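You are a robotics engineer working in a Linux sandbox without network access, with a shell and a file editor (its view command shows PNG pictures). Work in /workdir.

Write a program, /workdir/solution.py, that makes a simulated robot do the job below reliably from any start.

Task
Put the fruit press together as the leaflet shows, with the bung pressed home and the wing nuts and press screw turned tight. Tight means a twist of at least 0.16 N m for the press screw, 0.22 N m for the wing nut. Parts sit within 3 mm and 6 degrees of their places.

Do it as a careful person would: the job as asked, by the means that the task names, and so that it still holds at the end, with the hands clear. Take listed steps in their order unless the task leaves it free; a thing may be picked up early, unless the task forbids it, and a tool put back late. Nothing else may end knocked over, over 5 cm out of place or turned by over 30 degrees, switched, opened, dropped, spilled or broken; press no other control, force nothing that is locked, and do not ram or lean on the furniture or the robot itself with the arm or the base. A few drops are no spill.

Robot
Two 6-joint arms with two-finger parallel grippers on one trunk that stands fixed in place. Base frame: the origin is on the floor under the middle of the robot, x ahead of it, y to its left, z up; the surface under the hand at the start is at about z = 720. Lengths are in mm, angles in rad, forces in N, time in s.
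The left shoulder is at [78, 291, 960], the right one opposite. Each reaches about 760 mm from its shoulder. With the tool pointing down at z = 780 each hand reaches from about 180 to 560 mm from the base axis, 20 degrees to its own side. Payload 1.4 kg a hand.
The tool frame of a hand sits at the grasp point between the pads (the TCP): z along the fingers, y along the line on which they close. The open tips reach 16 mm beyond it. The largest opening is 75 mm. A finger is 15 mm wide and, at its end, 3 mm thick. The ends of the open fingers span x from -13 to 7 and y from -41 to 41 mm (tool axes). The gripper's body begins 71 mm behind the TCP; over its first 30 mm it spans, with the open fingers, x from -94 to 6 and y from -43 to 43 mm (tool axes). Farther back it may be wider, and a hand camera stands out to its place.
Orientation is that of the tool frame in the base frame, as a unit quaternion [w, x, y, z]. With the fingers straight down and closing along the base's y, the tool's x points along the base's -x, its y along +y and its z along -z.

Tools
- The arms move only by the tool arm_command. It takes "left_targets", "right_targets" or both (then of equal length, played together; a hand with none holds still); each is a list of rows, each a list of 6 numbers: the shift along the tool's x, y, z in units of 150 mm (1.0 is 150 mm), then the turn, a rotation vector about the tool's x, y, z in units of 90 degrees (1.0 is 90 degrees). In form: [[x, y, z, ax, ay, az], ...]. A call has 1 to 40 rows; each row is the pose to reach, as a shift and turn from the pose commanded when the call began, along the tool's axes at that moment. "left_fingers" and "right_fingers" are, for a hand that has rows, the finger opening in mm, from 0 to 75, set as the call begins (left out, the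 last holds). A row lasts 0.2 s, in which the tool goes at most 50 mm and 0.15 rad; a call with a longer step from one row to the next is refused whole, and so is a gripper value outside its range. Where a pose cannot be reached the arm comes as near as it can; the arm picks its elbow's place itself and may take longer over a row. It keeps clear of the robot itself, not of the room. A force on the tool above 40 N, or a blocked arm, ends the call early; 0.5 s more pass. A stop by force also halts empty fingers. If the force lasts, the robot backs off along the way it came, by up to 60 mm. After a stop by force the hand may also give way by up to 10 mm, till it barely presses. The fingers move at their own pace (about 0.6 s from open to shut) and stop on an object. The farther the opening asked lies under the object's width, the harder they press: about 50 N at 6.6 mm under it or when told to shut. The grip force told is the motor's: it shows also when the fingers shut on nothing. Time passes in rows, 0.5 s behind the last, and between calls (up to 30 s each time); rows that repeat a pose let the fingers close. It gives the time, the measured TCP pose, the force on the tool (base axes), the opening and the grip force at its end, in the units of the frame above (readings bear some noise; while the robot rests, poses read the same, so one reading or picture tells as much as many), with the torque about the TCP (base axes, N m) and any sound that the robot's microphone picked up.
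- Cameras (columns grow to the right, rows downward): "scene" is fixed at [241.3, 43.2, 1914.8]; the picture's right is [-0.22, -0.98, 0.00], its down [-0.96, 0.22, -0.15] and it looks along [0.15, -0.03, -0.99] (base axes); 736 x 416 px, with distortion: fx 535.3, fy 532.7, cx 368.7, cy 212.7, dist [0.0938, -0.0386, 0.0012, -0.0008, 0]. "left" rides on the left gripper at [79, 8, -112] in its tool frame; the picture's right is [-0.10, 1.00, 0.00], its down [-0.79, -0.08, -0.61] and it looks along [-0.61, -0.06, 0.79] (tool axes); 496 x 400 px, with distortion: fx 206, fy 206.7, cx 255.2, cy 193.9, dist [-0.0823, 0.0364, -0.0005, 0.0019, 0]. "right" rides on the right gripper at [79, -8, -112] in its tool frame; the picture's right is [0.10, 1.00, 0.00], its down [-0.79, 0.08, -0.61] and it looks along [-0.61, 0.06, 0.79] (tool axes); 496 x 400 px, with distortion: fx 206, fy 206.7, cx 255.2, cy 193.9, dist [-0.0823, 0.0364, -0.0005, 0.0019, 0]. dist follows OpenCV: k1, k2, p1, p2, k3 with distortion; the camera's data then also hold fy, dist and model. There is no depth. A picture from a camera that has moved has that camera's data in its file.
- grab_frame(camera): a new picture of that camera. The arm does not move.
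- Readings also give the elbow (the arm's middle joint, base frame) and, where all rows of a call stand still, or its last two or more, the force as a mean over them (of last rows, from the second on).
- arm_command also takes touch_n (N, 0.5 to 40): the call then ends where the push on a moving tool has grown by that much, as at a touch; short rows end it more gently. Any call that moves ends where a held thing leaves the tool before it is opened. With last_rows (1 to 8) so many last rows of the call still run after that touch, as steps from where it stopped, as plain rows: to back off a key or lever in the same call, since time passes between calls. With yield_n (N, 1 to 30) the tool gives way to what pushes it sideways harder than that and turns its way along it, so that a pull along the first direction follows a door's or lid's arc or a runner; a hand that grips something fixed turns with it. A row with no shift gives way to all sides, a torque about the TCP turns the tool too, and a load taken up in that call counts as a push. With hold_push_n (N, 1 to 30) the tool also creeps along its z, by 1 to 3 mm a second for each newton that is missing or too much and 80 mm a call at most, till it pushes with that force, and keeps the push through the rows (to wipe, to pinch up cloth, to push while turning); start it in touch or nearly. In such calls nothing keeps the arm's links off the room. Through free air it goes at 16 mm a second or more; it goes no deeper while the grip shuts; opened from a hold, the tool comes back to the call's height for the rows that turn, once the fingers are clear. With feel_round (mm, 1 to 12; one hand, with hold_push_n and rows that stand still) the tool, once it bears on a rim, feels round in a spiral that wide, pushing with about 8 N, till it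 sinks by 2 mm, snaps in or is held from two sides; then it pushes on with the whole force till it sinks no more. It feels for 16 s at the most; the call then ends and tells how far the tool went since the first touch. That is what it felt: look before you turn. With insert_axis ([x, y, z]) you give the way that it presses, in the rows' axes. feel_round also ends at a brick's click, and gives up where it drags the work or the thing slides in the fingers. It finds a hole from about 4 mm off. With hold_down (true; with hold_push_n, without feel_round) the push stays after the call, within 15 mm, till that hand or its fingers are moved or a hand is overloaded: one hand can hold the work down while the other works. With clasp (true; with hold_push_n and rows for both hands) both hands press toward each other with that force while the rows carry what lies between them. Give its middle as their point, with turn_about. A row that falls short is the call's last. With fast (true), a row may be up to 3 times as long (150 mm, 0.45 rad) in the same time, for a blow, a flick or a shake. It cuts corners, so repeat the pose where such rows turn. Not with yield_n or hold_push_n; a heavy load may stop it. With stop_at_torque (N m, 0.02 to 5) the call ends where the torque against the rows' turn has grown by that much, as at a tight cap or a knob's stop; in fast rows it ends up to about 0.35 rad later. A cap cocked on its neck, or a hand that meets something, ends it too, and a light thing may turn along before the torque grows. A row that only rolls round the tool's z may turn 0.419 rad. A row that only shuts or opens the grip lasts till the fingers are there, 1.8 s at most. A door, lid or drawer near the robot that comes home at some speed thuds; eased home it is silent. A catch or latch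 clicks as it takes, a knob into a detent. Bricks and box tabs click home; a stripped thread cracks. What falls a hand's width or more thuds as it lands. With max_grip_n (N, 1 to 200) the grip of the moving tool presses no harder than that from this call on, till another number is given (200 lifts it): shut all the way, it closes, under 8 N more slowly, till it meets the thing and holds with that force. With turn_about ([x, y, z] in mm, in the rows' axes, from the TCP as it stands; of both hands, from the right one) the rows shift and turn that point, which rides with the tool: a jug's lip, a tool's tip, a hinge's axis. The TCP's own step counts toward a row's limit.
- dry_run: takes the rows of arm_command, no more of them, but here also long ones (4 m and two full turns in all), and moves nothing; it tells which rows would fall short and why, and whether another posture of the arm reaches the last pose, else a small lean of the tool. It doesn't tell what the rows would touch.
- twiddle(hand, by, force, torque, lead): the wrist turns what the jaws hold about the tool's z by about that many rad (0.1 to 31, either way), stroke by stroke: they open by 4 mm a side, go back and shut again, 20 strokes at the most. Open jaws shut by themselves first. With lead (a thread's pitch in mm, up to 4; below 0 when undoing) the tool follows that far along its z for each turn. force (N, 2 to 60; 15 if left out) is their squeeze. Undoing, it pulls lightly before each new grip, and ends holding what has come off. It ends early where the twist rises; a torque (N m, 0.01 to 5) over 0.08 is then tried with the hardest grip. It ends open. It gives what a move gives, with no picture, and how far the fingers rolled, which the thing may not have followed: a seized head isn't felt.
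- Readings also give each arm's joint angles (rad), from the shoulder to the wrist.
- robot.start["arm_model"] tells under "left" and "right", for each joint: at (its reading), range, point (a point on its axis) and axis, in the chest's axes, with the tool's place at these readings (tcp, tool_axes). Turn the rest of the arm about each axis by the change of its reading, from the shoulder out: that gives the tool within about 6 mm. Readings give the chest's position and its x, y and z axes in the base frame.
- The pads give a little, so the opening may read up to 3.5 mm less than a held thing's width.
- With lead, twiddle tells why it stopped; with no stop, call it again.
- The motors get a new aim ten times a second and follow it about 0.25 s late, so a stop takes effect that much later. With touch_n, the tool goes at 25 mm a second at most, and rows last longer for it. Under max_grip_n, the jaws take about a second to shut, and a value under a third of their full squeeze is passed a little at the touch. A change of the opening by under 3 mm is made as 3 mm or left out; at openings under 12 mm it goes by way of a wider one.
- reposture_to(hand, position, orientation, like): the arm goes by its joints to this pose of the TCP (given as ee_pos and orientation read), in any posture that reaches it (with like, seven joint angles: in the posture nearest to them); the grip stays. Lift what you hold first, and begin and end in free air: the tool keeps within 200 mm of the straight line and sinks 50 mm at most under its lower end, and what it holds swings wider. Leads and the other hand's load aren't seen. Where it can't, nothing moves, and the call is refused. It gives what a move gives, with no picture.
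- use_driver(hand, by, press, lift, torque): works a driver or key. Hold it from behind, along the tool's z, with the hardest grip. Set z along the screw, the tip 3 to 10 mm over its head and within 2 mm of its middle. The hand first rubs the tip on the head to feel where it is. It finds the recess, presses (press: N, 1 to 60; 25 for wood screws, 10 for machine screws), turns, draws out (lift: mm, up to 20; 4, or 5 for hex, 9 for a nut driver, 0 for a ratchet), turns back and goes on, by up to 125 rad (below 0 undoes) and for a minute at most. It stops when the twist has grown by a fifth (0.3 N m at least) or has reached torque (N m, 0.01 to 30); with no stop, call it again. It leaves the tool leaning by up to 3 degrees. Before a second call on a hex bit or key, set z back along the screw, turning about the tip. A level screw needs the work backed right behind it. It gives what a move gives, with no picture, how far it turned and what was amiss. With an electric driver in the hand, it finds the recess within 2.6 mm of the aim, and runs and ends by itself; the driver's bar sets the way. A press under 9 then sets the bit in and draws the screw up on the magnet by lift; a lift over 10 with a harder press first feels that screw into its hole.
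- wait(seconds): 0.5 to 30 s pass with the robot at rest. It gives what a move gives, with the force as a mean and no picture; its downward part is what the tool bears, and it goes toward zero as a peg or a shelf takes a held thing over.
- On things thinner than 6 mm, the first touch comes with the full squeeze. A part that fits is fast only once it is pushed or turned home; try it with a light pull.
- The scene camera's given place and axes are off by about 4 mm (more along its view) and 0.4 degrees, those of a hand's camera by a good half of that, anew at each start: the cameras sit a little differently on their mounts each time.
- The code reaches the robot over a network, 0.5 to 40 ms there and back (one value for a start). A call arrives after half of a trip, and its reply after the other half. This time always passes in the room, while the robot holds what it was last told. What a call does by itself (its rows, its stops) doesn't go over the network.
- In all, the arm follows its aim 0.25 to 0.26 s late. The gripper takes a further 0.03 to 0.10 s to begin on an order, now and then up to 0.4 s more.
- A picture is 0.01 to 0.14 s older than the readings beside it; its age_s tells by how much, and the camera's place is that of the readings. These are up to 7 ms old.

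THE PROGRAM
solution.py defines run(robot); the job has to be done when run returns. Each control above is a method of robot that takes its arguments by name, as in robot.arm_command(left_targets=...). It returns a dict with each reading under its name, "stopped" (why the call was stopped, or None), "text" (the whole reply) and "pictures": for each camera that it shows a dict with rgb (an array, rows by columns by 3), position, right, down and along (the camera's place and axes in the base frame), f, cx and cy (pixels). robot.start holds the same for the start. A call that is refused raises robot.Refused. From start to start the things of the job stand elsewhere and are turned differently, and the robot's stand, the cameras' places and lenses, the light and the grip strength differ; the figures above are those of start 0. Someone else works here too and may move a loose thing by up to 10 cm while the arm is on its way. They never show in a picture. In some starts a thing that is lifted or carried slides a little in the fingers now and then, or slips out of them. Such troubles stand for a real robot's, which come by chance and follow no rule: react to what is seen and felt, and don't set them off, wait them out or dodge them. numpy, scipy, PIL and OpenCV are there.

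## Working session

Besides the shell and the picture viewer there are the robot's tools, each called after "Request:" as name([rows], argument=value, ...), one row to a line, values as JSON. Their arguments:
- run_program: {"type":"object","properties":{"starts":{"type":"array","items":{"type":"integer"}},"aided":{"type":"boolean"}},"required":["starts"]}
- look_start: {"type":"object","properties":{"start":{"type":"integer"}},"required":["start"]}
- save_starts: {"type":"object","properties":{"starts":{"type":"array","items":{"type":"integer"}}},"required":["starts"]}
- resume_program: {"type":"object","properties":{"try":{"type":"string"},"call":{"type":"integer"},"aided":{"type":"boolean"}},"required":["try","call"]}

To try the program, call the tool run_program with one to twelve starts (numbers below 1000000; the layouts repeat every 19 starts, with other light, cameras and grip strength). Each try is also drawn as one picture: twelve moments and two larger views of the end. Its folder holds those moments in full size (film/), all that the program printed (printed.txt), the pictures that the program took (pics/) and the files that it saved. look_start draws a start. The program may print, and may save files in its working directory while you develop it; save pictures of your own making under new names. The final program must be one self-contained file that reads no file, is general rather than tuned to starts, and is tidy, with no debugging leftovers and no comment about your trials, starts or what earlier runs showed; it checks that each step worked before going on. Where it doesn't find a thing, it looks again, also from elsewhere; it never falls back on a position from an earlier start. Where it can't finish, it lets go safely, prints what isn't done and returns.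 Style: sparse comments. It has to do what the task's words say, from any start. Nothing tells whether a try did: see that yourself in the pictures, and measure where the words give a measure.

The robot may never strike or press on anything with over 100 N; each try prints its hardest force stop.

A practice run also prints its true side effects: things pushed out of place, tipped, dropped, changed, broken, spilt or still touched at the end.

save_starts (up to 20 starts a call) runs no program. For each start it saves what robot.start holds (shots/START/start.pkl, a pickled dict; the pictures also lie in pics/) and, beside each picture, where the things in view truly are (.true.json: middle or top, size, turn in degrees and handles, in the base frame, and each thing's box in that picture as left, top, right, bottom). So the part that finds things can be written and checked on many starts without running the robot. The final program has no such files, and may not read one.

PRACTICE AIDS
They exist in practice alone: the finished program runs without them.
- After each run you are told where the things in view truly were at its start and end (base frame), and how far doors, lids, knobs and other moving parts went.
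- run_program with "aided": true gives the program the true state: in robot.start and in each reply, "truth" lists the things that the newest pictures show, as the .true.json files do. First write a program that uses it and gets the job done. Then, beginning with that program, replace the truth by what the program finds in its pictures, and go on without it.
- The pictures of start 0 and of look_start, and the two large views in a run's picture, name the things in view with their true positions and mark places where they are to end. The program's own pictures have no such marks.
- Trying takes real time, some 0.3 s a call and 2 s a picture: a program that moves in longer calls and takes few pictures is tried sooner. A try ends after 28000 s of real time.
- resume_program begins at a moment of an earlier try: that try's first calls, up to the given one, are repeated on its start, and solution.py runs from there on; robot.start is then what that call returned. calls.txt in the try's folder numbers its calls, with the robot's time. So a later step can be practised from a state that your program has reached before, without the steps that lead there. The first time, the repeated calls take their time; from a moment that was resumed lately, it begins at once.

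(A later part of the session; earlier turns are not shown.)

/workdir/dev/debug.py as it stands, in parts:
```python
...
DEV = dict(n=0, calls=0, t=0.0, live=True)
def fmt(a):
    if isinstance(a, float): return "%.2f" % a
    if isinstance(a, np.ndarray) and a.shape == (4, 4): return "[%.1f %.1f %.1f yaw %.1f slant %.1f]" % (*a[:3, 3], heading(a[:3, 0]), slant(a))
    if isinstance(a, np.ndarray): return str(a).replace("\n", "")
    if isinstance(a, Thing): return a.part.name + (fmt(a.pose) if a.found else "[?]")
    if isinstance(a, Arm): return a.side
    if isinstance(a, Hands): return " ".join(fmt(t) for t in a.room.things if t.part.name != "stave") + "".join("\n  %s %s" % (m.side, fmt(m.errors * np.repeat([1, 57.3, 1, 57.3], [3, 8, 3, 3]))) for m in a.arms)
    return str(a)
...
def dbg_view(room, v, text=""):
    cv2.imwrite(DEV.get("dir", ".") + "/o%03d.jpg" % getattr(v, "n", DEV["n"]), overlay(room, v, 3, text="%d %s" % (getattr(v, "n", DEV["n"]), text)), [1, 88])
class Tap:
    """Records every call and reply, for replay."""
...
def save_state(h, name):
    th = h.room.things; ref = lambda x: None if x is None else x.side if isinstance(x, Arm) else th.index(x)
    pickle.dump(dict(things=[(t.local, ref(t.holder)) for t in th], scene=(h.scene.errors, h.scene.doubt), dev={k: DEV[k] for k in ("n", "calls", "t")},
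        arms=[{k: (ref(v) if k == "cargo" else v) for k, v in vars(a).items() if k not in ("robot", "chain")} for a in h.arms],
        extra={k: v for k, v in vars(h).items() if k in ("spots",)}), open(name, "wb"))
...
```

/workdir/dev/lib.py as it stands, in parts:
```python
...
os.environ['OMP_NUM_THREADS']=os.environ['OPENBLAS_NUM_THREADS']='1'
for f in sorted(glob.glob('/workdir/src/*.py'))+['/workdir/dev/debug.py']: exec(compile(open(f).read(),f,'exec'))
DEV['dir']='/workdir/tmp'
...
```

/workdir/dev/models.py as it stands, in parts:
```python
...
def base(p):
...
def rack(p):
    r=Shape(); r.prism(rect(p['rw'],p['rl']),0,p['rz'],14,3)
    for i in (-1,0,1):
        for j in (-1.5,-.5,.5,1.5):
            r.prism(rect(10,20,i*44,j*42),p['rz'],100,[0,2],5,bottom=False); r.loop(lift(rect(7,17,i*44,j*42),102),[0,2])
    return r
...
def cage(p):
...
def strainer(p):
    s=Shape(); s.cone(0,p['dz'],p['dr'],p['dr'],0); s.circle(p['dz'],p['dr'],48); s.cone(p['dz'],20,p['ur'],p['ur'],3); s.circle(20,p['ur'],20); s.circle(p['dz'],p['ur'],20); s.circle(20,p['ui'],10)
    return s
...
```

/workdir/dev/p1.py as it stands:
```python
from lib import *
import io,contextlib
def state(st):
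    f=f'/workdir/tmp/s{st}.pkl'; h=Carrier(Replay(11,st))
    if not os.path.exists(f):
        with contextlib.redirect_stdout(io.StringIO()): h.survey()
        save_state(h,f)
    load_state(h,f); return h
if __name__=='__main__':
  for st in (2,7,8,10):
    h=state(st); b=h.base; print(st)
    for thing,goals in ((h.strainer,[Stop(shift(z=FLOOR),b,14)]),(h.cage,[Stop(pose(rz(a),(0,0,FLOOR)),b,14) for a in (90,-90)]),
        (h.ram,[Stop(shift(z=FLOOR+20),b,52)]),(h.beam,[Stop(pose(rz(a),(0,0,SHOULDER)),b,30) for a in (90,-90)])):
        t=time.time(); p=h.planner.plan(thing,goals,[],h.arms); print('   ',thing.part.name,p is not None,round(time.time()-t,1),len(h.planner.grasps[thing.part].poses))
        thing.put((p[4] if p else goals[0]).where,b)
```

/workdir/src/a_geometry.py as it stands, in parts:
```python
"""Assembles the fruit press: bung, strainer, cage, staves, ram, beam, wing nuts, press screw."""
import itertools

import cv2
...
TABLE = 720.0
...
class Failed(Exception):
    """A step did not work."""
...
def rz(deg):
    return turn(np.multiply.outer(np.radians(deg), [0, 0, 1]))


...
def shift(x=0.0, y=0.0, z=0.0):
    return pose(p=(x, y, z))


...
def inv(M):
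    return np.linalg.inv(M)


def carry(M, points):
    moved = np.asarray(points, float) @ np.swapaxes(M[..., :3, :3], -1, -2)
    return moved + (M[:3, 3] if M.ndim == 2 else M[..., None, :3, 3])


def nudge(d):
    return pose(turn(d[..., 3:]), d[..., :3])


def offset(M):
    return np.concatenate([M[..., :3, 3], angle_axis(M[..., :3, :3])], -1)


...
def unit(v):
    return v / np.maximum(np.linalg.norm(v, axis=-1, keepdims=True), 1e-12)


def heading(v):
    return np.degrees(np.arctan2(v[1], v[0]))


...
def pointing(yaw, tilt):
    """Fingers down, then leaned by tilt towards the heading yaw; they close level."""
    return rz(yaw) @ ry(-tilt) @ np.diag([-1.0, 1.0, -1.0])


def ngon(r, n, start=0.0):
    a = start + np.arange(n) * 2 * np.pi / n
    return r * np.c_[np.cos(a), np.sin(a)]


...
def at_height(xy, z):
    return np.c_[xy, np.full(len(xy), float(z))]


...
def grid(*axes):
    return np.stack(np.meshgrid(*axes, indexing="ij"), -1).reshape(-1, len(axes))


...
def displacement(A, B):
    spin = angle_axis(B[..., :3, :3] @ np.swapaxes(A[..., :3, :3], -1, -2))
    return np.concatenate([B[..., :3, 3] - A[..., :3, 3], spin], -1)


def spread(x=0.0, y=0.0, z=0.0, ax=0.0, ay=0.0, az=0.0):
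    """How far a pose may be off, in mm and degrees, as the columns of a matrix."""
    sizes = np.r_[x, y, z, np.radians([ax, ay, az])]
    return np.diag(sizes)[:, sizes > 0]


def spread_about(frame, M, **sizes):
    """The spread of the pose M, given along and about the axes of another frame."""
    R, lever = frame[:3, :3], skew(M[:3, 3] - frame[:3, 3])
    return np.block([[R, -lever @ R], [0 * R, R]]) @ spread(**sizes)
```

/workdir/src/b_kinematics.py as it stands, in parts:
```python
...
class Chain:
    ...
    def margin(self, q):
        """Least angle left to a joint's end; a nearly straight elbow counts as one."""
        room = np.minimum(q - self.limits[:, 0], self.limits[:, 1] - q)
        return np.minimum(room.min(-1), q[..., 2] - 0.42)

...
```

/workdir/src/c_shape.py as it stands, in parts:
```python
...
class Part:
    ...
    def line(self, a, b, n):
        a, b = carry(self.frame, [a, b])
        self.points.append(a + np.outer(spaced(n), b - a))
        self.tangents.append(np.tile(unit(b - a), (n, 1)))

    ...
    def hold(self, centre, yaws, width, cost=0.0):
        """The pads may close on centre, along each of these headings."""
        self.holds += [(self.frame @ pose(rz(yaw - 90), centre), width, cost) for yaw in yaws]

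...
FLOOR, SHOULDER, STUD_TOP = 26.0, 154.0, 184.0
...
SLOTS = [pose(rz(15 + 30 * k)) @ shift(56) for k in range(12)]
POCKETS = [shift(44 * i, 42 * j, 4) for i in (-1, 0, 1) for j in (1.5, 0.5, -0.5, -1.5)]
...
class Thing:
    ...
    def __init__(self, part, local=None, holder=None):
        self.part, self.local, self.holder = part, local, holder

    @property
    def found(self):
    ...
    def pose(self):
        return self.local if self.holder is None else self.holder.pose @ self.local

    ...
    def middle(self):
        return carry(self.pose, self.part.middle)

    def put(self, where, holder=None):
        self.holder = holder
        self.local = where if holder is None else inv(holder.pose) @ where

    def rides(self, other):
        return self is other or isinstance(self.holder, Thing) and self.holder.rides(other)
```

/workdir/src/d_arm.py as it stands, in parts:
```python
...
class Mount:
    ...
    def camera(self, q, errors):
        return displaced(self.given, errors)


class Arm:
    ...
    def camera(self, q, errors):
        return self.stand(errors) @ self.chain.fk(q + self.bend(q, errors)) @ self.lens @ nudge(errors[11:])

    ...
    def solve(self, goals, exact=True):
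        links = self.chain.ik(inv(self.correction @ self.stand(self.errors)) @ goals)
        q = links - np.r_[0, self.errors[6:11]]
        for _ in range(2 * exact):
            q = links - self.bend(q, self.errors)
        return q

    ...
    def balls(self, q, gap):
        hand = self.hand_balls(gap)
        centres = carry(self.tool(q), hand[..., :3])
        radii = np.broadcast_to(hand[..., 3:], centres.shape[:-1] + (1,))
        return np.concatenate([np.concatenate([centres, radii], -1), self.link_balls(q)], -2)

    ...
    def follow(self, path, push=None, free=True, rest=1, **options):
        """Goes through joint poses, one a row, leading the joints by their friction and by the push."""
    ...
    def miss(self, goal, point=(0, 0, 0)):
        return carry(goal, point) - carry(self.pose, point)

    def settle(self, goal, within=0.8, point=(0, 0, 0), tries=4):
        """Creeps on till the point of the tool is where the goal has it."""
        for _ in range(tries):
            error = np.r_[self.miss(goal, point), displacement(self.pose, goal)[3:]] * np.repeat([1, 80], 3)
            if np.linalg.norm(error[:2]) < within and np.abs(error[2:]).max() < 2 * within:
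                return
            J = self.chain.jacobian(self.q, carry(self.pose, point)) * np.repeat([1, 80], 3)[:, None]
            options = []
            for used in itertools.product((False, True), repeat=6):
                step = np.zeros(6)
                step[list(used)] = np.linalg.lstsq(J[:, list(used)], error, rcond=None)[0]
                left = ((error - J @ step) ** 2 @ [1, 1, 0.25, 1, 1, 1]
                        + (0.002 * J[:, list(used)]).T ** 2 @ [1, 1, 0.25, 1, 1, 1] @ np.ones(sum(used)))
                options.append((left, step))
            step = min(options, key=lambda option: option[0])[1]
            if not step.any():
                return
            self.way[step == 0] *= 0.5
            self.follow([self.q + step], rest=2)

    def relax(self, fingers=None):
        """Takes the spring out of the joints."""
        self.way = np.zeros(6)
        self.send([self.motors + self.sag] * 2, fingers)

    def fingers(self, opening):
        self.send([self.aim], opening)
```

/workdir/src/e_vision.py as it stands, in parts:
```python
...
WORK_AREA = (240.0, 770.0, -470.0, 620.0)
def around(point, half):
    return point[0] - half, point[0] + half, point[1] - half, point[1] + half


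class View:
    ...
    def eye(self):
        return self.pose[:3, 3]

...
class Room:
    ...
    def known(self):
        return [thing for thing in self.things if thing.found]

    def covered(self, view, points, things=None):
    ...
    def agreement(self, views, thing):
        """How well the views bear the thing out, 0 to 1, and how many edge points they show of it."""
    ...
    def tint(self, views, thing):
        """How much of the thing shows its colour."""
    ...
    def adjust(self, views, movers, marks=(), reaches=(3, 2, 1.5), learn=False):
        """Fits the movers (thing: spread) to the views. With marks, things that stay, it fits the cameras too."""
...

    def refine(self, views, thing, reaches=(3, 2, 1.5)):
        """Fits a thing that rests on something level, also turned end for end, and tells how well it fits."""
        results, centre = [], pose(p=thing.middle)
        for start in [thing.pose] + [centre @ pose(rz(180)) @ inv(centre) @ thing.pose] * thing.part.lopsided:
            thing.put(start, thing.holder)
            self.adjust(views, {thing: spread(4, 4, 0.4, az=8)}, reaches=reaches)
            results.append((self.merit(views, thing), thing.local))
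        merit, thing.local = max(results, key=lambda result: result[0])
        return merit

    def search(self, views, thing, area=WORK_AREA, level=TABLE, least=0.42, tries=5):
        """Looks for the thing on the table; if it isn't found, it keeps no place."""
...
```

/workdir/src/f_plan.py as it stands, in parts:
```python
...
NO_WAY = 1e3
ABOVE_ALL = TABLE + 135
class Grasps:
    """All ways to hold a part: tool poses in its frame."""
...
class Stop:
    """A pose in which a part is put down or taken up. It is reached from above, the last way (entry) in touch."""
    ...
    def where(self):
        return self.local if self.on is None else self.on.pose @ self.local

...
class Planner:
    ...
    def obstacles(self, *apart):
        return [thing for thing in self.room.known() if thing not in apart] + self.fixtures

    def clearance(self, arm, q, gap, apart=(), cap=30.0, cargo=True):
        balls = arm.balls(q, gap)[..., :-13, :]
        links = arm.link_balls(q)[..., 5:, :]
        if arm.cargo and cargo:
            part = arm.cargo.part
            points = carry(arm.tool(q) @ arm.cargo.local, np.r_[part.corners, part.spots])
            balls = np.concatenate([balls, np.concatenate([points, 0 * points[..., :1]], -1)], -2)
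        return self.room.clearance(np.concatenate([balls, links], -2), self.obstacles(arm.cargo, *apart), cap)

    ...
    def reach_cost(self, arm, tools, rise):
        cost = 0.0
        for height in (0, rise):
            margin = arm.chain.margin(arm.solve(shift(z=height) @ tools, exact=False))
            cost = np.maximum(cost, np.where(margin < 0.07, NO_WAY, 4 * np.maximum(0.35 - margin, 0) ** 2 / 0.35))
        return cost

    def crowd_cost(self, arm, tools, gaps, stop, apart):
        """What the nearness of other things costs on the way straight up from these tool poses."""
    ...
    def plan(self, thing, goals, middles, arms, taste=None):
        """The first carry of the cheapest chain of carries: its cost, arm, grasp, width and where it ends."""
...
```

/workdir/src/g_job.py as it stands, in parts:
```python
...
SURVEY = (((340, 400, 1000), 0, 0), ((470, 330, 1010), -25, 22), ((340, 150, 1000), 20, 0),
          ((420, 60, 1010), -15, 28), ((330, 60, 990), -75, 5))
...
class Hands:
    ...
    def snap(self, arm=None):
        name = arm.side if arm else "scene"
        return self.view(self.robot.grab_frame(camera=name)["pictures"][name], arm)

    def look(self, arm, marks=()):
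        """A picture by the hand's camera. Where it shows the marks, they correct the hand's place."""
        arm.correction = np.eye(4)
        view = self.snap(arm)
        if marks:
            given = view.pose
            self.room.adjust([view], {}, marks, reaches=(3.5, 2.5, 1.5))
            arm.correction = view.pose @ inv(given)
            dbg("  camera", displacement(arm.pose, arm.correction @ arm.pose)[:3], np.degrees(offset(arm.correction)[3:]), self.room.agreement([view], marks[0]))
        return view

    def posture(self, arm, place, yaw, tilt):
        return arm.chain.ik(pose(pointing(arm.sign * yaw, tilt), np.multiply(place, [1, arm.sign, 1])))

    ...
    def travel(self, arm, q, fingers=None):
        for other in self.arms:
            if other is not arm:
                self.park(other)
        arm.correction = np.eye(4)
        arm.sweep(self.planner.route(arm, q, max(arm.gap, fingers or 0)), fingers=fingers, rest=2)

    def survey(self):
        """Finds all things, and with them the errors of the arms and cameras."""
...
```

```bash
cd /workdir/dev; cat > p2.py <<'E'
from p1 import *
import builtins
def setbase(h,y):
    d=shift(y=y-h.base.pose[1,3])
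    for t in (h.base,h.rack,h.block): t.put(d@t.pose)
    for t in (h.bung,*h.nuts,h.ram,h.beam): t.local=None
    h.strainer.put(h.base.pose@shift(z=FLOOR),h.base); h.cage.put(h.base.pose@pose(rz(90),(0,0,FLOOR)),h.base)
log=[]
def dbg(*a): log.append(' '.join(map(fmt,a)))
import lib; lib.dbg=dbg
for y in map(int,sys.argv[1:]):
    h=state(2); setbase(h,y); t0=time.time()
    arm=h.right; way=unit((h.cage.middle-arm.chain.shoulder)*[1,1,0])
    slots=sorted(SLOTS,key=lambda M:abs(np.cross((h.cage.pose@M)[:3,0],way)[2]).round(2)-.001*(h.cage.pose@M)[:3,0]@way)
    left=list(h.staves)
    for S in slots:
        goals=[Stop(shift(z=d)@S,h.cage,72-d,cost=c,spare=6) for d,c in ((0,0),(8,.3),(18,1))]
        res=[]
        for s in left:
            mids=[Stop(P,h.rack,25) for P in POCKETS if not any(o.holder is h.rack and np.allclose(o.local,P) for o in left)][:2]
            p=h.planner.plan(s,goals,[],h.arms) or (mids and h.planner.plan(s,goals,mids,h.arms))
            if p: res.append((p[0]-.004*np.linalg.norm(s.middle-arm.chain.shoulder),s,log[-1]))
        if not res: print(y,'slot',round(heading((h.cage.pose@S)[:3,0])),'NONE'); continue
        _,s,l=min(res,key=lambda r:r[0]); print(y,'slot',round(heading((h.cage.pose@S)[:3,0])),len(res),s.middle[:2].round(),l[11:-22])
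        left.remove(s); s.put(h.cage.pose@S,h.cage)
    print(time.time()-t0)
E
python3 p2.py 110 10
```

```text
110 slot 45 10 [489. -82.] 2.77 carries 1 left tilts (hd -0 tilt 65) (hd 45 tilt 65) width 20 to [527.3 149.6 754
110 slot -135 NONE
110 slot 15 11 [ 533. -124.] 4.27 carries 1 left tilts (hd -90 tilt 65) (hd -75 tilt 65) width 10 to [541.8 124.5 764
110 slot -165 NONE
110 slot 75 10 [ 533. -166.] 3.49 carries 1 left tilts (hd -90 tilt 70) (hd -15 tilt 70) width 10 to [502.1 164.1 754
110 slot -105 9 [533. -82.] 2.85 carries 1 right tilts (hd 90 tilt 40) (hd -15 tilt 40) width 10 to [473.3 55.9 754.4
110 slot -15 8 [ 489. -208.] 2.96 carries 1 right tilts (hd 90 tilt 50) (hd 75 tilt 50) width 10 to [541.8 95.6 754.
110 slot 165 NONE
110 slot 105 7 [ 577. -124.] 3.41 carries 1 left tilts (hd -90 tilt 80) (hd 15 tilt 80) width 10 to [473.2 164.1 754.
110 slot -75 6 [ 489. -124.] 3.61 carries 1 right tilts (hd 90 tilt 40) (hd 15 tilt 40) width 10 to [502.3 55.9 754.
110 slot -45 5 [ 489. -166.] 3.59 carries 1 right tilts (hd 90 tilt 40) (hd 45 tilt 40) width 10 to [527.3 70.4 754.
110 slot 135 1 [577. -82.] 4.50 carries 1 left tilts (hd -90 tilt 70) (hd 45 tilt 70) width 10 to [448.1 149.6 746.
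11.858337163925171
10 slot 45 12 [ 577. -182.] 3.05 carries 1 right tilts (hd -0 tilt 35) (hd 45 tilt 35) width 20 to [527.3 49.6 754
10 slot -135 6 [ 489. -182.] 3.39 carries 1 right tilts (hd 90 tilt 40) (hd -45 tilt 40) width 10 to [448.1 -29.6 754.4
10 slot 15 10 [ 577. -224.] 4.34 carries 1 right tilts (hd -0 tilt 45) (hd 15 tilt 45) width 20 to [541.8 24.5 754
10 slot -165 2 [ 489. -308.] 3.55 carries 1 right tilts (hd -90 tilt 25) (hd 105 tilt 25) width 10 to [433.6 -4.5 754.4
10 slot 75 8 [ 533. -182.] 7.47 carries 2 right tilts (hd -0 tilt 35) (hd -0 tilt 35) width 20 to [488.6 -308.2 724
10 slot -105 7 [ 489. -224.] 3.23 carries 1 right tilts (hd 90 tilt 20) (hd -15 tilt 20) width 10 to [473.3 -44.1 754.4
10 slot -15 6 [ 489. -266.] 3.32 carries 1 right tilts (hd 90 tilt 40) (hd 75 tilt 40) width 10 to [541.8 -4.4 754.
10 slot 165 NONE
10 slot 105 5 [ 533. -224.] 3.97 carries 1 right tilts (hd -0 tilt 65) (hd 105 tilt 65) width 20 to [473.2 64.1 746.
10 slot -75 4 [ 577. -266.] 5.98 carries 2 right tilts (hd -0 tilt 40) (hd -0 tilt 40) width 20 to [488.8 -182.2 724
10 slot -45 3 [ 577. -308.] 5.24 carries 2 right tilts (hd -0 tilt 25) (hd -0 tilt 25) width 20 to [488.8 -182.2 724
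10 slot 135 NONE
11.032212257385254
```

```bash
cd /workdir/dev; cat > p3.py <<'E'
from p1 import *
def setbase(h,y):
    d=shift(y=y-h.base.pose[1,3])
    for t in (h.base,h.rack,h.block): t.put(d@t.pose)
    for t in (h.bung,*h.nuts,h.ram,h.beam): t.local=None
    h.strainer.put(h.base.pose@shift(z=FLOOR),h.base); h.cage.put(h.base.pose@pose(rz(90),(0,0,FLOOR)),h.base)
if __name__=='__main__':
  for y in map(int,sys.argv[1:]):
    h=state(2); setbase(h,y); P=h.planner
    G=Grasps(h.staves[0].part,h.room,h.right); tilt=np.degrees(-np.arctan2(G.poses[:,2,0],-G.poses[:,2,2])).round()
    def show(s,stop,sp):
        out=''
        for arm in h.arms:
            tools=stop.where@G.poses; c=P.reach_cost(arm,tools,stop.rise); o=c<NO_WAY
            c[o]+=P.crowd_cost(arm,tools[o],G.widths[o]+sp,stop,[s]); c+=G.costs
            for w in (20,10):
                m=(c<NO_WAY)&(G.widths==w)
                out+=' | %s%s %4.0f..%3.0f %.1f'%(arm.side[0],'EF'[w==10],tilt[m].min(),tilt[m].max(),c[m].min()) if m.any() else ' |'+' '*17
        return out
    print('base',y)
    for s in h.staves[::1]: print(s.middle[:2].round(),show(s,Stop(s.pose),14))
    for s,S in zip(h.staves,SLOTS): s.put(h.cage.pose@S,h.cage)
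    for s,S in zip(h.staves,SLOTS): print('%5.0f'%heading(s.pose[:3,0]),show(s,Stop(shift(z=8)@S,h.cage,64),6))
E
python3 p3.py 110 10 -40
```

```text
base 110
[489. -82.]  | lE   40.. 85 0.2 |                  | rE   10.. 80 0.4 | rF  -30.. 60 0.0
[ 489. -124.]  | lE   50.. 80 0.5 |                  | rE   10.. 75 0.5 | rF  -40.. 75 0.0
[ 489. -166.]  | lE   65.. 80 0.5 | lF   65.. 70 1.3 | rE    5.. 75 0.4 | rF  -70.. 80 0.0
[ 489. -208.]  | lE   75.. 75 2.1 |                  | rE    5.. 75 0.3 | rF  -70.. 70 0.0
[533. -82.]  | lE   50.. 70 0.5 |                  | rE   20.. 65 0.5 | rF  -30.. 60 0.2
[ 533. -124.]  | lE   60.. 65 1.3 | lF   65.. 65 0.6 | rE   20.. 65 0.5 | rF  -40.. 75 0.2
[ 533. -166.]  |                  | lF   70.. 70 1.0 | rE   15.. 45 0.5 | rF  -70.. 75 0.4
[ 533. -208.]  |                  |                  | rE   10.. 45 0.4 | rF  -60.. 55 0.3
[577. -82.]  | lE   55.. 65 1.1 | lF   70.. 70 2.0 | rE   30.. 65 0.5 | rF   60.. 60 2.3
[ 577. -124.]  | lE   65.. 65 2.4 | lF   75.. 80 1.1 | rE   25.. 65 0.5 | rF   65.. 75 1.1
[ 577. -166.]  |                  |                  | rE   25.. 65 0.5 |                 
[ 577. -208.]  |                  |                  | rE   20.. 65 0.4 |                 
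  105  |                  | lF    5.. 55 0.8 |                  | rF   50.. 60 1.2
  135  | lE   15.. 75 1.6 | lF  -20.. 60 0.7 |                  | rF   35.. 55 1.2
  165  | lE    5.. 75 1.4 | lF  -15.. 65 0.7 | rE  -75.. 90 1.9 | rF   35.. 55 1.1
 -165  | lE   75.. 85 1.8 | lF   -0.. 55 0.7 | rE   35.. 90 1.8 | rF   40.. 55 1.4
 -135  | lE  -70.. 70 1.8 | lF   15.. 55 0.8 | rE   25.. 85 1.4 |                 
 -105  |                  | lF   15.. 60 0.7 |                  | rF   40.. 55 1.3
  -75  |                  | lF   25.. 65 1.1 |                  | rF   35.. 50 1.3
  -45  |                  |                  |                  | rF   35.. 40 1.3
  -15  |                  |                  |                  | rF   50.. 60 1.3
   15  |                  | lF   25.. 65 0.8 |                  |                 
   45  |                  | lF   15.. 40 0.6 |                  |                 
   75  |                  | lF   10.. 55 1.0 |                  |                 
base 10
[ 489. -182.]  | lE   70.. 80 0.2 |                  | rE    5.. 75 0.4 | rF  -30.. 60 0.0
[ 489. -224.]  | lE   80.. 80 1.1 |                  | rE    5.. 75 0.4 | rF  -40.. 60 0.1
[ 489. -266.]  |                  |                  | rE    5.. 70 0.4 | rF  -50.. 45 0.3
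[ 489. -308.]  |                  |                  | rE    5.. 70 0.4 | rF  -35.. 40 0.3
[ 533. -182.]  |                  |                  | rE   15.. 65 0.5 | rF  -30.. 60 0.5
[ 533. -224.]  |                  |                  | rE   10.. 65 0.5 | rF  -40.. 45 0.9
[ 533. -266.]  |                  |                  | rE   10.. 45 0.4 |                 
[ 533. -308.]  |                  |                  | rE   10.. 45 0.4 |                 
[ 577. -182.]  |                  |                  | rE   25.. 65 0.5 |                 
[ 577. -224.]  |                  |                  | rE   20.. 65 0.5 |                 
[ 577. -266.]  |                  |                  | rE   20.. 65 0.4 |                 
[ 577. -308.]  |                  |                  | rE   20.. 65 0.4 |                 
  105  |                  | lF   15.. 55 0.8 |                  | rF   30.. 60 0.9
  135  | lE   10.. 80 1.4 | lF  -20.. 60 1.2 |                  | rF   20.. 55 0.9
  165  | lE   15.. 80 1.6 | lF   -0.. 60 0.8 | rE  -15.. 90 1.9 | rF   15.. 55 0.8
 -165  | lE   80.. 90 1.9 | lF   15.. 55 0.8 | rE   20.. 80 1.6 | rF   15.. 60 0.8
 -135  |                  | lF   20.. 55 0.9 | rE   10.. 80 1.4 | rF  -20.. 50 1.5
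 -105  |                  | lF   30.. 60 0.9 |                  | rF   15.. 55 0.8
  -75  |                  | lF   45.. 65 1.1 |                  | rF   20.. 55 1.2
  -45  |                  |                  |                  | rF   25.. 40 0.9
  -15  |                  |                  |                  | rF   40.. 65 0.9
   15  |                  | lF   35.. 65 0.9 |                  |                 
   45  |                  | lF   25.. 40 0.8 |                  |                 
   75  |                  | lF   20.. 55 1.2 |                  | rF   50.. 65 1.1
base -40
[ 489. -232.]  |                  |                  | rE    5.. 75 0.4 | rF  -30.. 55 0.2
[ 489. -274.]  |                  |                  | rE    5.. 70 0.4 | rF  -40.. 45 0.3
[ 489. -316.]  |                  |                  | rE    5.. 70 0.4 | rF  -35.. 40 0.3
[ 489. -358.]  |                  |                  | rE    5.. 70 0.4 | rF  -30.. 55 0.2
[ 533. -232.]  |                  |                  | rE   10.. 65 0.5 | rF  -30..-15 1.3
[ 533. -274.]  |                  |                  | rE   10.. 65 0.4 |                 
[ 533. -316.]  |                  |                  | rE   10.. 45 0.4 |                 
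[ 533. -358.]  |                  |                  | rE   10.. 45 0.4 | rF  -30..-15 1.3
[ 577. -232.]  |                  |                  | rE   20.. 65 0.5 |                 
[ 577. -274.]  |                  |                  | rE   20.. 65 0.4 |                 
[ 577. -316.]  |                  |                  | rE   20.. 65 0.4 |                 
[ 577. -358.]  |                  |                  | rE   20.. 65 0.4 |                 
  105  |                  | lF   20.. 55 0.9 |                  | rF   20.. 60 0.8
  135  | lE   15.. 80 1.4 |                  |                  | rF   15.. 55 0.8
  165  | lE   20.. 85 1.6 | lF   25.. 60 1.0 | rE  -20.. 90 1.8 | rF   10.. 55 0.7
 -165  | lE   80.. 90 2.0 | lF   25.. 55 0.9 | rE   15.. 80 1.6 | rF   -0.. 60 0.7
 -135  |                  | lF   25.. 55 1.0 | rE   10.. 75 1.4 | rF  -20.. 65 0.8
 -105  |                  | lF   35.. 60 1.1 |                  | rF   10.. 55 0.8
  -75  |                  | lF   60.. 65 1.7 |                  | rF   15.. 55 1.2
  -45  |                  |                  |                  | rF   20.. 40 0.8
  -15  |                  |                  |                  | rF   30.. 65 0.8
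   15  |                  | lF   40.. 65 1.1 |                  |                 
   45  |                  | lF   30.. 40 1.0 |                  |                 
   75  |                  | lF   35.. 55 1.2 |                  | rF   35.. 65 1.1
```

```bash
cd /workdir/dev; python3 - <<'E'
s=open('p2.py').read()
s=s.replace("Stop(shift(z=d)@S,h.cage,72-d,cost=c,spare=6) for d,c in ((0,0),(8,.3),(18,1))]","Stop(shift(z=d)@S@pose(rz(f)),h.cage,72-d,cost=c,spare=6) for d,c in ((0,0),(8,.3),(18,1.5)) for f in (0,180)]")
s=s.replace("for o in left)][:2]","for o in left)]")
s=s.replace("p=h.planner.plan(s,goals,[],h.arms) or (mids and h.planner.plan(s,goals,mids,h.arms))","p=h.planner.plan(s,goals,[],h.arms,taste)\n            if p and p[0]>4.6 or not p: p=mids and h.planner.plan(s,goals,mids,h.arms,taste) or p")
s=s.replace("log=[]","log=[]\ntaste=lambda arm,T: np.maximum(np.degrees(np.arccos(-T[:,2,2]))-45,0)/15")
open('p2.py','w').write(s)
E
python3 p2.py 110 60 10 -40 | cut -c1-130
```

```text
110 slot 45 10 [489. -82.] 2.95 carries 1 left tilts (hd -0 tilt 45) (hd 45 tilt 45) width 20 to [527.3 149.6 754
110 slot -135 11 [577. -82.] 3.11 carries 1 right tilts (hd -0 tilt 35) (hd 45 tilt 35) width 20 to [448.1 70.4 754
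110 slot 15 10 [ 577. -124.] 4.92 carries 1 right tilts (hd -0 tilt 50) (hd 15 tilt 50) width 20 to [541.8 124.5 754
110 slot -165 9 [533. -82.] 3.82 carries 1 right tilts (hd 90 tilt 45) (hd 105 tilt 45) width 10 to [433.6 95.5 754
110 slot 75 8 [ 533. -124.] 4.45 carries 1 left tilts (hd -90 tilt 65) (hd -15 tilt 65) width 10 to [502.1 164.1 754
110 slot -105 7 [ 489. -124.] 3.71 carries 1 right tilts (hd 90 tilt 40) (hd -15 tilt 40) width 10 to [473.3 55.9 754.4
110 slot -15 6 [ 489. -208.] 3.29 carries 1 right tilts (hd 90 tilt 50) (hd 75 tilt 50) width 10 to [541.8 95.6 754.
110 slot 165 5 [ 489. -166.] 3.45 carries 1 right tilts (hd 90 tilt 35) (hd 75 tilt 35) width 10 to [433.6 124.4 754.
110 slot 105 4 [ 533. -166.] 3.53 carries 1 right tilts (hd 90 tilt 50) (hd 15 tilt 50) width 10 to [473.2 164.1 754.
110 slot -75 3 [ 533. -208.] 4.52 carries 1 right tilts (hd 90 tilt 40) (hd 15 tilt 40) width 10 to [502.3 55.9 754.
110 slot -45 2 [ 577. -208.] 5.91 carries 2 right tilts (hd -0 tilt 55) (hd -0 tilt 55) width 20 to [488.8 -82.2 724
110 slot 135 1 [ 577. -166.] 5.54 carries 2 right tilts (hd -0 tilt 30) (hd -0 tilt 30) width 20 to [488.8 -82.2 724
19.226427793502808
60 slot 45 12 [ 577. -174.] 3.10 carries 1 right tilts (hd -0 tilt 45) (hd 45 tilt 45) width 20 to [527.3 99.6 754
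60 slot -135 11 [ 577. -132.] 2.64 carries 1 right tilts (hd -0 tilt 30) (hd 45 tilt 30) width 20 to [448.1 20.4 754
60 slot 15 10 [ 577. -216.] 4.34 carries 1 right tilts (hd -0 tilt 45) (hd 15 tilt 45) width 20 to [541.8 74.5 754
60 slot -165 9 [ 489. -132.] 3.35 carries 1 right tilts (hd 90 tilt 35) (hd 105 tilt 35) width 10 to [433.6 45.5 754
60 slot 75 6 [ 489. -216.] 4.55 carries 1 right tilts (hd -90 tilt -50) (hd 165 tilt -50) width 10 to [502.1 114.1 754.4
60 slot -105 7 [ 489. -174.] 3.35 carries 1 right tilts (hd 90 tilt 35) (hd -15 tilt 35) width 10 to [473.3 5.9 754.4
60 slot -15 6 [ 533. -132.] 3.15 carries 1 right tilts (hd 90 tilt 45) (hd 75 tilt 45) width 10 to [541.8 45.6 754.
60 slot 165 5 [ 489. -258.] 3.50 carries 1 right tilts (hd 90 tilt 25) (hd 75 tilt 25) width 10 to [433.6 74.4 754.
60 slot 105 4 [ 533. -174.] 3.17 carries 1 right tilts (hd 90 tilt 40) (hd 15 tilt 40) width 10 to [473.2 114.1 754.
60 slot -75 3 [ 533. -216.] 5.13 carries 1 right tilts (hd 90 tilt 40) (hd 15 tilt 40) width 10 to [502.3 5.9 764.
60 slot -45 2 [ 577. -258.] 5.37 carries 2 right tilts (hd -0 tilt 25) (hd -0 tilt 25) width 20 to [488.8 -132.2 724
60 slot 135 1 [ 533. -258.] 5.37 carries 2 right tilts (hd -0 tilt 15) (hd -0 tilt 15) width 20 to [488.8 -132.2 724
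16.124496459960938
10 slot 45 12 [ 577. -182.] 3.05 carries 1 right tilts (hd -0 tilt 35) (hd 45 tilt 35) width 20 to [527.3 49.6 754
10 slot -135 11 [ 577. -224.] 2.96 carries 1 right tilts (hd -0 tilt 30) (hd 45 tilt 30) width 20 to [448.1 -29.6 754
10 slot 15 10 [ 577. -266.] 4.34 carries 1 right tilts (hd -0 tilt 45) (hd 15 tilt 45) width 20 to [541.8 24.5 754
10 slot -165 9 [ 489. -182.] 3.21 carries 1 right tilts (hd 90 tilt 25) (hd 105 tilt 25) width 10 to [433.6 -4.5 754
10 slot 75 8 [ 489. -224.] 4.17 carries 1 right tilts (hd 90 tilt 50) (hd -15 tilt 50) width 10 to [502.1 64.1 754.4
10 slot -105 7 [ 489. -266.] 3.34 carries 1 right tilts (hd 90 tilt 20) (hd -15 tilt 20) width 10 to [473.3 -44.1 754.4
10 slot -15 6 [ 533. -182.] 3.24 carries 1 right tilts (hd 90 tilt 40) (hd 75 tilt 40) width 10 to [541.8 -4.4 754.
10 slot 165 5 [ 489. -308.] 3.42 carries 1 right tilts (hd -90 tilt 20) (hd 75 tilt 20) width 10 to [433.6 24.4 754.
10 slot 105 4 [ 533. -224.] 3.99 carries 1 right tilts (hd 90 tilt 35) (hd 15 tilt 35) width 10 to [473.2 64.1 754.
10 slot -75 3 [ 577. -308.] 5.57 carries 2 right tilts (hd -0 tilt 25) (hd -0 tilt 25) width 20 to [488.8 -182.2 724
10 slot -45 2 [ 533. -266.] 5.66 carries 2 right tilts (hd -0 tilt 15) (hd -0 tilt 15) width 20 to [488.8 -182.2 724
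10 slot 135 1 [ 533. -308.] 5.28 carries 2 right tilts (hd -0 tilt 15) (hd -0 tilt 15) width 20 to [488.8 -182.2 724
15.487614154815674
-40 slot 45 12 [ 577. -232.] 3.02 carries 1 right tilts (hd -0 tilt 35) (hd 45 tilt 35) width 20 to [527.3 -0.4 754
-40 slot -135 11 [ 577. -358.] 2.96 carries 1 right tilts (hd -0 tilt 30) (hd 45 tilt 30) width 20 to [448.1 -79.6 754
-40 slot 15 10 [ 577. -274.] 5.17 carries 1 right tilts (hd -0 tilt 45) (hd 15 tilt 45) width 20 to [541.8 -25.5 764
-40 slot -165 9 [ 489. -232.] 3.18 carries 1 right tilts (hd 90 tilt 20) (hd 105 tilt 20) width 10 to [433.6 -54.5 754
-40 slot 75 8 [ 489. -358.] 3.83 carries 1 right tilts (hd -90 tilt 40) (hd -15 tilt 40) width 10 to [502.1 14.1 754
-40 slot -105 7 [ 489. -274.] 3.34 carries 1 right tilts (hd 90 tilt 15) (hd -15 tilt 15) width 10 to [473.3 -94.1 754.4
-40 slot -15 6 [ 577. -316.] 3.75 carries 1 right tilts (hd -0 tilt 35) (hd -15 tilt 35) width 20 to [541.8 -54.4 754.
-40 slot 165 5 [ 489. -316.] 3.36 carries 1 right tilts (hd -90 tilt 15) (hd 75 tilt 15) width 10 to [433.6 -25.6 754.
-40 slot 105 4 [ 533. -232.] 4.10 carries 1 right tilts (hd -0 tilt 45) (hd 105 tilt 45) width 20 to [473.2 14.1 754.
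-40 slot -75 3 [ 533. -274.] 6.16 carries 2 right tilts (hd -0 tilt 55) (hd -0 tilt 55) width 20 to [488.8 -232.2 724
-40 slot -45 2 [ 533. -358.] 5.63 carries 2 right tilts (hd -0 tilt 20) (hd -0 tilt 20) width 20 to [488.8 -232.2 724
-40 slot 135 1 [ 533. -316.] 5.33 carries 2 right tilts (hd -0 tilt 15) (hd -0 tilt 15) width 20 to [488.8 -232.2 724
16.48550820350647
```

```bash
cd /workdir; python3 - <<'E'
p='src/a_geometry.py'; s=open(p).read()
s=s.replace("import itertools\n","import copy\nimport itertools\n"); open(p,'w').write(s)

p='src/c_shape.py'; s=open(p).read()
s=s.replace('''        self.part, self.local, self.holder = part, local, holder
''','''        self.part, self.local, self.holder = part, local, holder
        self.last_seen = None
''')
s=s.replace('''    def rides(self, other):''','''    def lose(self):
        self.last_seen, self.local, self.holder = self.middle, None, None

    def rides(self, other):''')
open(p,'w').write(s)

p='src/f_plan.py'; s=open(p).read()
s=s.replace('''        return self.room.clearance(np.concatenate([balls, links], -2), self.obstacles(arm.cargo, *apart), cap)''','''        balls = np.concatenate([balls, links], -2)
        above = (balls[..., 2] - balls[..., 3]).min(-1) - ABOVE_ALL + 45
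        return np.minimum(self.room.clearance(balls, self.obstacles(arm.cargo), 30.0), above)''')
s=s.replace("    def clearance(self, arm, q, gap, apart=(), cap=30.0, cargo=True):\n",'''    def clearance(self, arm, q, gap):
        """How far the arm and its load keep from all things, and from the height to which any loose thing reaches."""
''').replace("        if arm.cargo and cargo:","        if arm.cargo:")
open(p,'w').write(s)

p='src/g_job.py'; s=open(p).read()
a=s.index("    def look(self"); b=s.index("    def posture(")
s=s[:a]+'''    def look(self, arm, at=None):
        """A picture by the hand's camera, laid over a thing. The fixed press corrects the hand's place."""
        arm.correction = np.eye(4)
        view = self.snap(arm)
        given = view.pose
        if at and at.rides(self.base):
            movers = {} if at is self.base else {at: spread(0.5, 0.5, 0.2, az=0.4)}
            self.room.adjust([view], movers, [self.base], reaches=(3.5, 2.5, 1.5))
            dbg("  camera", (view.pose @ inv(given) @ arm.pose - arm.pose)[:3, 3], np.degrees(displacement(given, view.pose)[3:]), *self.room.agreement([view], self.base), movers and at.local)
            arm.correction = view.pose @ inv(given)
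        elif at:
            self.room.adjust([view], {at: spread(2, 2, 0.4, az=0.7)}, reaches=(3.5, 2.5, 1.5))
        return view

'''+s[b:]
s+='''
    def lost(self):
        return [thing for thing in self.room.things if thing.local is None and thing is not self.leaflet]

    def find(self):
        """Looks for the things without a place, from one side after another."""
        for view in self.lookouts() if self.lost() else ():
            for thing in self.lost():
                if thing.last_seen is None or not self.room.search([view], thing, around(thing.last_seen, 140)):
                    self.room.search([view], thing, least=0.5)
                dbg("FIND", thing)
            dbg_view(self.room, view)
            if not self.lost():
                return
        if self.lost():
            raise Failed(f"the {self.lost()[0].part.name} was not found")

    def lookouts(self):
        """Pictures from where the hands are, from above, and then of what is still unseen of the table."""
        x0, x1, y0, y1 = WORK_AREA
        cells = at_height(grid(np.arange(x0 + 40, x1, 18), np.arange(y0 + 60, y1, 18)), TABLE + 10)
        wanted = np.ones(len(cells))
        for thing in self.lost():
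            if thing.last_seen is not None:
                wanted += 30 * (np.linalg.norm((cells - thing.last_seen)[:, :2], axis=1) < 130)
        samples = {arm: self.look(arm) for arm in self.arms}
        yield from samples.values()
        yield self.snap()
        options = []
        for arm, view in samples.items():
            x, y, yaw, tilt = grid([300, 400, 500, 570], [0, 130, 260, 390], [-100, -50, 0, 50, 100], [-15, 15, 40]).T
            stack = arm.solve(pose(pointing(yaw, tilt), np.c_[x, arm.sign * y, 0 * x + TABLE + 215]))
            stack = stack[arm.chain.margin(stack) > 0.15]
            for q in stack[self.planner.clearance(arm, stack, 75) > 25]:
                view = copy.copy(view)
                view.pose = arm.camera(q, arm.errors)
                seen = np.linalg.norm(cells - view.eye, axis=1) < 420
                seen[seen] = ~self.room.covered(view, cells[seen])
                options.append((arm, q, seen))
        for _ in range(12):
            arm, q, seen = options.pop(np.argmax([wanted @ option[2] for option in options]))
            wanted[seen] *= 0.2
            self.travel(arm, q)
            yield self.look(arm)
'''
open(p,'w').write(s)
E
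cat > src/h_carry.py <<'E'


# ---------------------------------------------------------------- taking and putting

HAND_EDGE = np.array([[8, 0, 16], [-5, 0, 16], [-94, 0, -48.0]])


class Carrier(Hands):
    def spot(self, arm, thing):
        """Looks at a thing that is to be taken, and at its neighbours."""
        room, view = self.room, self.look(arm, thing.holder)
        if thing.holder is None:
            merit = room.refine([view], thing, reaches=(4, 3, 2, 1.5))
        else:
            room.adjust([view], {thing: spread(0.7, 0.7, 0.5, 1.5, 1.5, 2)}, reaches=(2, 1.5))
            merit = room.merit([view], thing)
        dbg("  spot", thing, merit)
        dbg_view(room, view)
        place = thing.middle
        for other in room.known():
            if other.holder is None and other not in (thing, self.base, self.leaflet):
                if np.linalg.norm(other.middle - place) < 130 + other.part.size and room.absent(view, other):
                    dbg("  absent", other)
                    other.lose()
        if merit < 0.3 and thing.found:
            thing.lose()
        if self.lost():
            raise Failed(f"the {self.lost()[0].part.name} is not where it was")

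    def take(self, arm, thing, grasp, width):
        rise, opening = Stop(thing.pose).rise, width + 14
        self.travel(arm, arm.solve(shift(z=rise) @ thing.pose @ grasp), opening)
        top = carry(thing.pose, thing.part.corners)[:, 2].max()
        close = min(top + 8 - carry(thing.pose @ grasp, HAND_EDGE)[:, 2].min(), 45)
        for height in (close, 0):
            planned = thing.pose @ grasp
            self.spot(arm, thing)
            goal = thing.pose @ grasp
            if np.abs(displacement(planned, goal) * np.repeat([1, 30], 3)).max() > 10:
                raise Failed(f"the {thing.part.name} lies otherwise")
            if not height:
                arm.settle(shift(z=close) @ goal, 1.2, (0, 0, 10))
            arm.line(shift(z=height) @ goal, 20 if height else 8, free=bool(height))
        arm.settle(goal, 1.0, (0, 0, 10), 2, free=False)
        dbg("  at grasp", arm.miss(goal))
        error = offset(inv(arm.pose) @ goal) * [1, 0, 1, 0, 1, 0]
        arm.fingers(0)
        dbg("  gap", arm.gap, width)
        if not -5 < arm.gap - width < 2.5:
            arm.fingers(opening)
            raise Failed(f"the {thing.part.name} was missed")
        thing.holder, thing.local, arm.cargo = arm, nudge(error) @ inv(grasp), thing
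        arm.line(shift(z=rise) @ arm.pose, 15, free=False)

    def inspect(self, arm, view):
        """Fits the held thing to the view."""
        room, thing = self.room, arm.cargo
        before = thing.local
        room.adjust([view], {thing: spread_about(arm.pose, thing.pose, x=1.2, y=1, z=1.2, ax=1, ay=4, az=1)})
        fit, count = room.agreement([view], thing)
        change = offset(thing.local @ inv(before))
        dbg("  in hand", change[:3], np.degrees(change[3:]), fit, count)
        dbg_view(room, view)

    def sight(self, arm, stop):
        """Looks at the held thing and its place together; gives the tool's pose that puts it there."""
        self.inspect(arm, self.look(arm, stop.on))
        return stop.where @ inv(arm.cargo.local)

    def approach(self, arm, stop):
        """Brings the held thing to just above the place where it enters."""
        self.travel(arm, arm.solve(shift(z=stop.rise) @ stop.where @ inv(arm.cargo.local)))
        above = shift(z=stop.entry + 5)
        goal = self.sight(arm, stop)
        arm.line(above @ goal, 12)
        for _ in range(3 if stop.on else 0):
            arm.settle(above @ goal, 0.6, arm.cargo.local[:3, 3])
            goal = self.sight(arm, stop)
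            dbg("  off", arm.miss(above @ goal, arm.cargo.local[:3, 3]))
            if np.linalg.norm(arm.miss(goal, arm.cargo.local[:3, 3])[:2]) < 0.9:
                break
        return goal

    def lower(self, arm, goal, entry):
        """Lowers the held thing into its place, feeling round where it catches."""
        point = arm.cargo.local[:3, 3]
        for height in [h for h in (entry - 7, entry - 25, entry - 52) if h > 3] + [-1.5]:
            arm.line(shift(z=height) @ goal, 5 if height > entry - 10 else 8, free=False)
            dbg("  lower", height, arm.miss(goal, point), arm.force)
            for radius in (1.0, 2.0, 3.0, None):
                left = -arm.miss(goal, point)[2]
                if left < max(height, 0) + 1.8:
                    break
                if radius is None:
                    raise Failed(f"the {arm.cargo.part.name} doesn't go in")
                circle = at_height(np.r_[ngon(radius, 8), [[0, 0]]], max(height, left - 6))
                arm.follow(arm.solve(pose(p=circle) @ goal), push=[0, 0, -2, 0, 0, 0], free=False)
                dbg("  wiggle", radius, arm.miss(goal, point), arm.force)

    def release(self, arm, stop):
        thing = arm.cargo
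        arm.relax()
        arm.cargo = None
        thing.put(stop.where if stop.lands is None else stop.lands, stop.on)
        arm.fingers(arm.gap + stop.spare + 1.5)
        arm.line(shift(z=stop.rise) @ arm.pose, 15, free=False)

    def bring(self, thing, goals, middles=(), taste=None):
        """Carries the thing to just above one of the goals, if need be putting it down to take it anew."""
        for _ in range(6):
            plan = self.planner.plan(thing, goals, middles, self.arms, taste)
            if plan is None:
                raise Failed(f"no way to carry the {thing.part.name}")
            _, arm, grasp, width, stop = plan
            if arm.cargo is None:
                self.take(arm, thing, grasp, width)
            goal = self.approach(arm, stop)
            if stop in goals:
                return arm, stop, goal
            self.lower(arm, goal, stop.entry)
            self.release(arm, stop)
        raise Failed(f"the {thing.part.name} can't be taken the right way")

    def place(self, thing, goals, middles=(), taste=None):
        arm, stop, goal = self.bring(thing, goals, middles, taste)
        self.lower(arm, goal, stop.entry)
        self.release(arm, stop)
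        view, seat = self.look(arm, stop.on), thing.pose
        self.room.adjust([view], {thing: spread(0.7, 0.7, 2, 1, 1, 1)})
        error = offset(inv(seat) @ thing.pose)
        dbg("PLACED", thing, error[:3], np.degrees(error[3:]), *self.room.agreement([view], thing))
        dbg_view(self.room, view)
        thing.put(seat, stop.on)

    def withdraw(self):
        """After a mishap: takes the hands straight up, with what they still hold."""
        for arm in self.arms:
            low = carry(arm.pose, HAND_EDGE)[:, 2].min()
            if arm.cargo and arm.gap < 3:
                arm.cargo.lose()
                arm.cargo = None
            if arm.cargo:
                low = min(low, carry(arm.cargo.pose, arm.cargo.part.corners)[:, 2].min())
            if low < ABOVE_ALL - 10:
                arm.line(shift(z=ABOVE_ALL - low) @ arm.pose, 15, free=False)

    def attempt(self, step, *details):
        for tries_left in range(6, -1, -1):
            try:
                self.withdraw()
                self.find()
                return step(*details)
            except Failed as why:
                dbg("FAILED", why)
                if not tries_left:
                    raise
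E
cat > src/i_steps.py <<'E'


# ---------------------------------------------------------------- the leaflet's steps

def upright_hand(arm, tools):
    return np.maximum(np.degrees(np.arccos(-tools[:, 2, 2])) - 45, 0) / 15


class Job(Carrier):
    def fit_strainer(self):
        self.place(self.strainer, [Stop(pose(rz(yaw), (0, 0, FLOOR)), self.base, 14) for yaw in (0, 120, 240)])

    def fit_cage(self):
        self.place(self.cage, [Stop(pose(rz(yaw), (0, 0, FLOOR)), self.base, 14) for yaw in (90, -90)])

    def slot_order(self):
        """The slots that take a stave by its narrow sides come first, while there is room beside them."""
        way = unit((self.cage.middle - self.right.chain.shoulder)[:2])
        along = [(self.cage.pose @ slot)[:2, 0] @ way for slot in SLOTS]
        return [SLOTS[k] for k in np.argsort([-abs(a) - 0.01 * a for a in along])]

    def fit_stave(self, slot):
        seat = self.cage.pose @ slot
        goals = [Stop(shift(z=drop) @ slot @ pose(rz(yaw)), self.cage, 72 - drop, seat @ pose(rz(yaw)), cost, 6)
                 for drop, cost in ((0, 0), (8, 0.3), (18, 1.5)) for yaw in (0, 180)]
        loose = [stave for stave in self.staves if stave.holder is not self.cage]
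        pockets = [Stop(pocket, self.rack, 25) for pocket in POCKETS
                   if all(np.linalg.norm((self.rack.pose @ pocket - stave.pose)[:3, 3]) > 15 for stave in loose)]
        loose = [stave for stave in loose if stave.holder is not self.rack][:1] or loose
        dbg("SLOT", heading(seat[:3, 0]))
        DEV["quiet"] = True
        for middles in ([], pockets):
            plans = [self.planner.plan(stave, goals, middles, self.arms, upright_hand) for stave in loose]
            costs = [plan[0] if plan else NO_WAY for plan in plans]
            if min(costs) < 4.6:
                break
        DEV["quiet"] = False
        far = [np.linalg.norm(stave.middle - self.right.chain.shoulder) for stave in loose]
        self.place(loose[np.argmin(costs - 0.004 * np.array(far))], goals, pockets, upright_hand)

    def fit_ram(self):
        self.place(self.ram, [Stop(pose(rz(yaw), (0, 0, FLOOR + 20)), self.base, 78) for yaw in (0, 120, 240)])

    def fit_beam(self):
        self.place(self.beam, [Stop(pose(rz(yaw), (0, 0, SHOULDER)), self.base, 30) for yaw in (90, -90)])
E
python3 - <<'E'
import re
p='/workdir/src/i_steps.py'; s=open(p).read()
s=s.replace('DEV["quiet"] = True','dbg_quiet(True)').replace('DEV["quiet"] = False','dbg_quiet(False)'); open(p,'w').write(s)
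p='/workdir/dev/debug.py'; s=open(p).read()
s=s.replace("def dbg(*a):\n","def dbg_quiet(on): DEV['quiet'] = on\ndef dbg(*a):\n    if DEV.get('quiet'): return\n")
s=s.replace("isinstance(a, float)","isinstance(a, (float, np.floating))")
open(p,'w').write(s)
p='/workdir/src/d_arm.py'; s=open(p).read()
s=s.replace("point=(0, 0, 0), tries=4):","point=(0, 0, 0), tries=4, free=True):").replace("self.follow([self.q + step], rest=2)","self.follow([self.q + step], free=free, rest=2)")
open(p,'w').write(s)
p='/workdir/src/e_vision.py'; s=open(p).read()
s=s.replace('''    def refine(self''','''    def absent(self, view, thing):
        """Whether the view plainly shows the thing's place without it."""
        others = [other for other in self.known() if not other.rides(thing)]
        shown = ~self.covered(view, carry(thing.pose, thing.part.spots), others)
        return shown.mean() > 0.5 and self.tint([view], thing) < 0.08 and self.agreement([view], thing)[0] < 0.2

    def refine(self''')
open(p,'w').write(s)
E
cat > exp/e1.py <<'E'
def run(robot):
    h=Job(Tap(robot)); h.survey(); save_state(h,'survey.pkl')
    try:
        h.attempt(h.fit_strainer); h.attempt(h.fit_cage); save_state(h,'cage.pkl')
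        for slot in h.slot_order()[:3]: h.attempt(h.fit_stave,slot)
        h.attempt(h.fit_ram); h.attempt(h.fit_beam); save_state(h,'beam.pkl')
    except Failed as e: print(e)
E
./build.sh e1; cat > L <<'E'
#!/bin/bash
# ./L RUN START FROM_REGEX [TO_REGEX]
sed -n "/${3:-SURVEY}/,${4:+/$4/}${4:-\$}p" /workdir/runs/$(printf %03d $1)_start$2/log.txt 2>/dev/null | cut -c1-${W:-170}
E
cat > L <<'E'
#!/bin/bash
f=$(ls -d /workdir/runs/$(printf %03d $1)_start$2*| head -1)/log.txt
if [ -n "$4" ]; then sed -n "/$3/,/$4/p" $f; else sed -n "/${3:-SURVEY}/,\$p" $f; fi | cut -c1-${W:-170}
E
chmod +x L
```

```text
1802 solution.py
```

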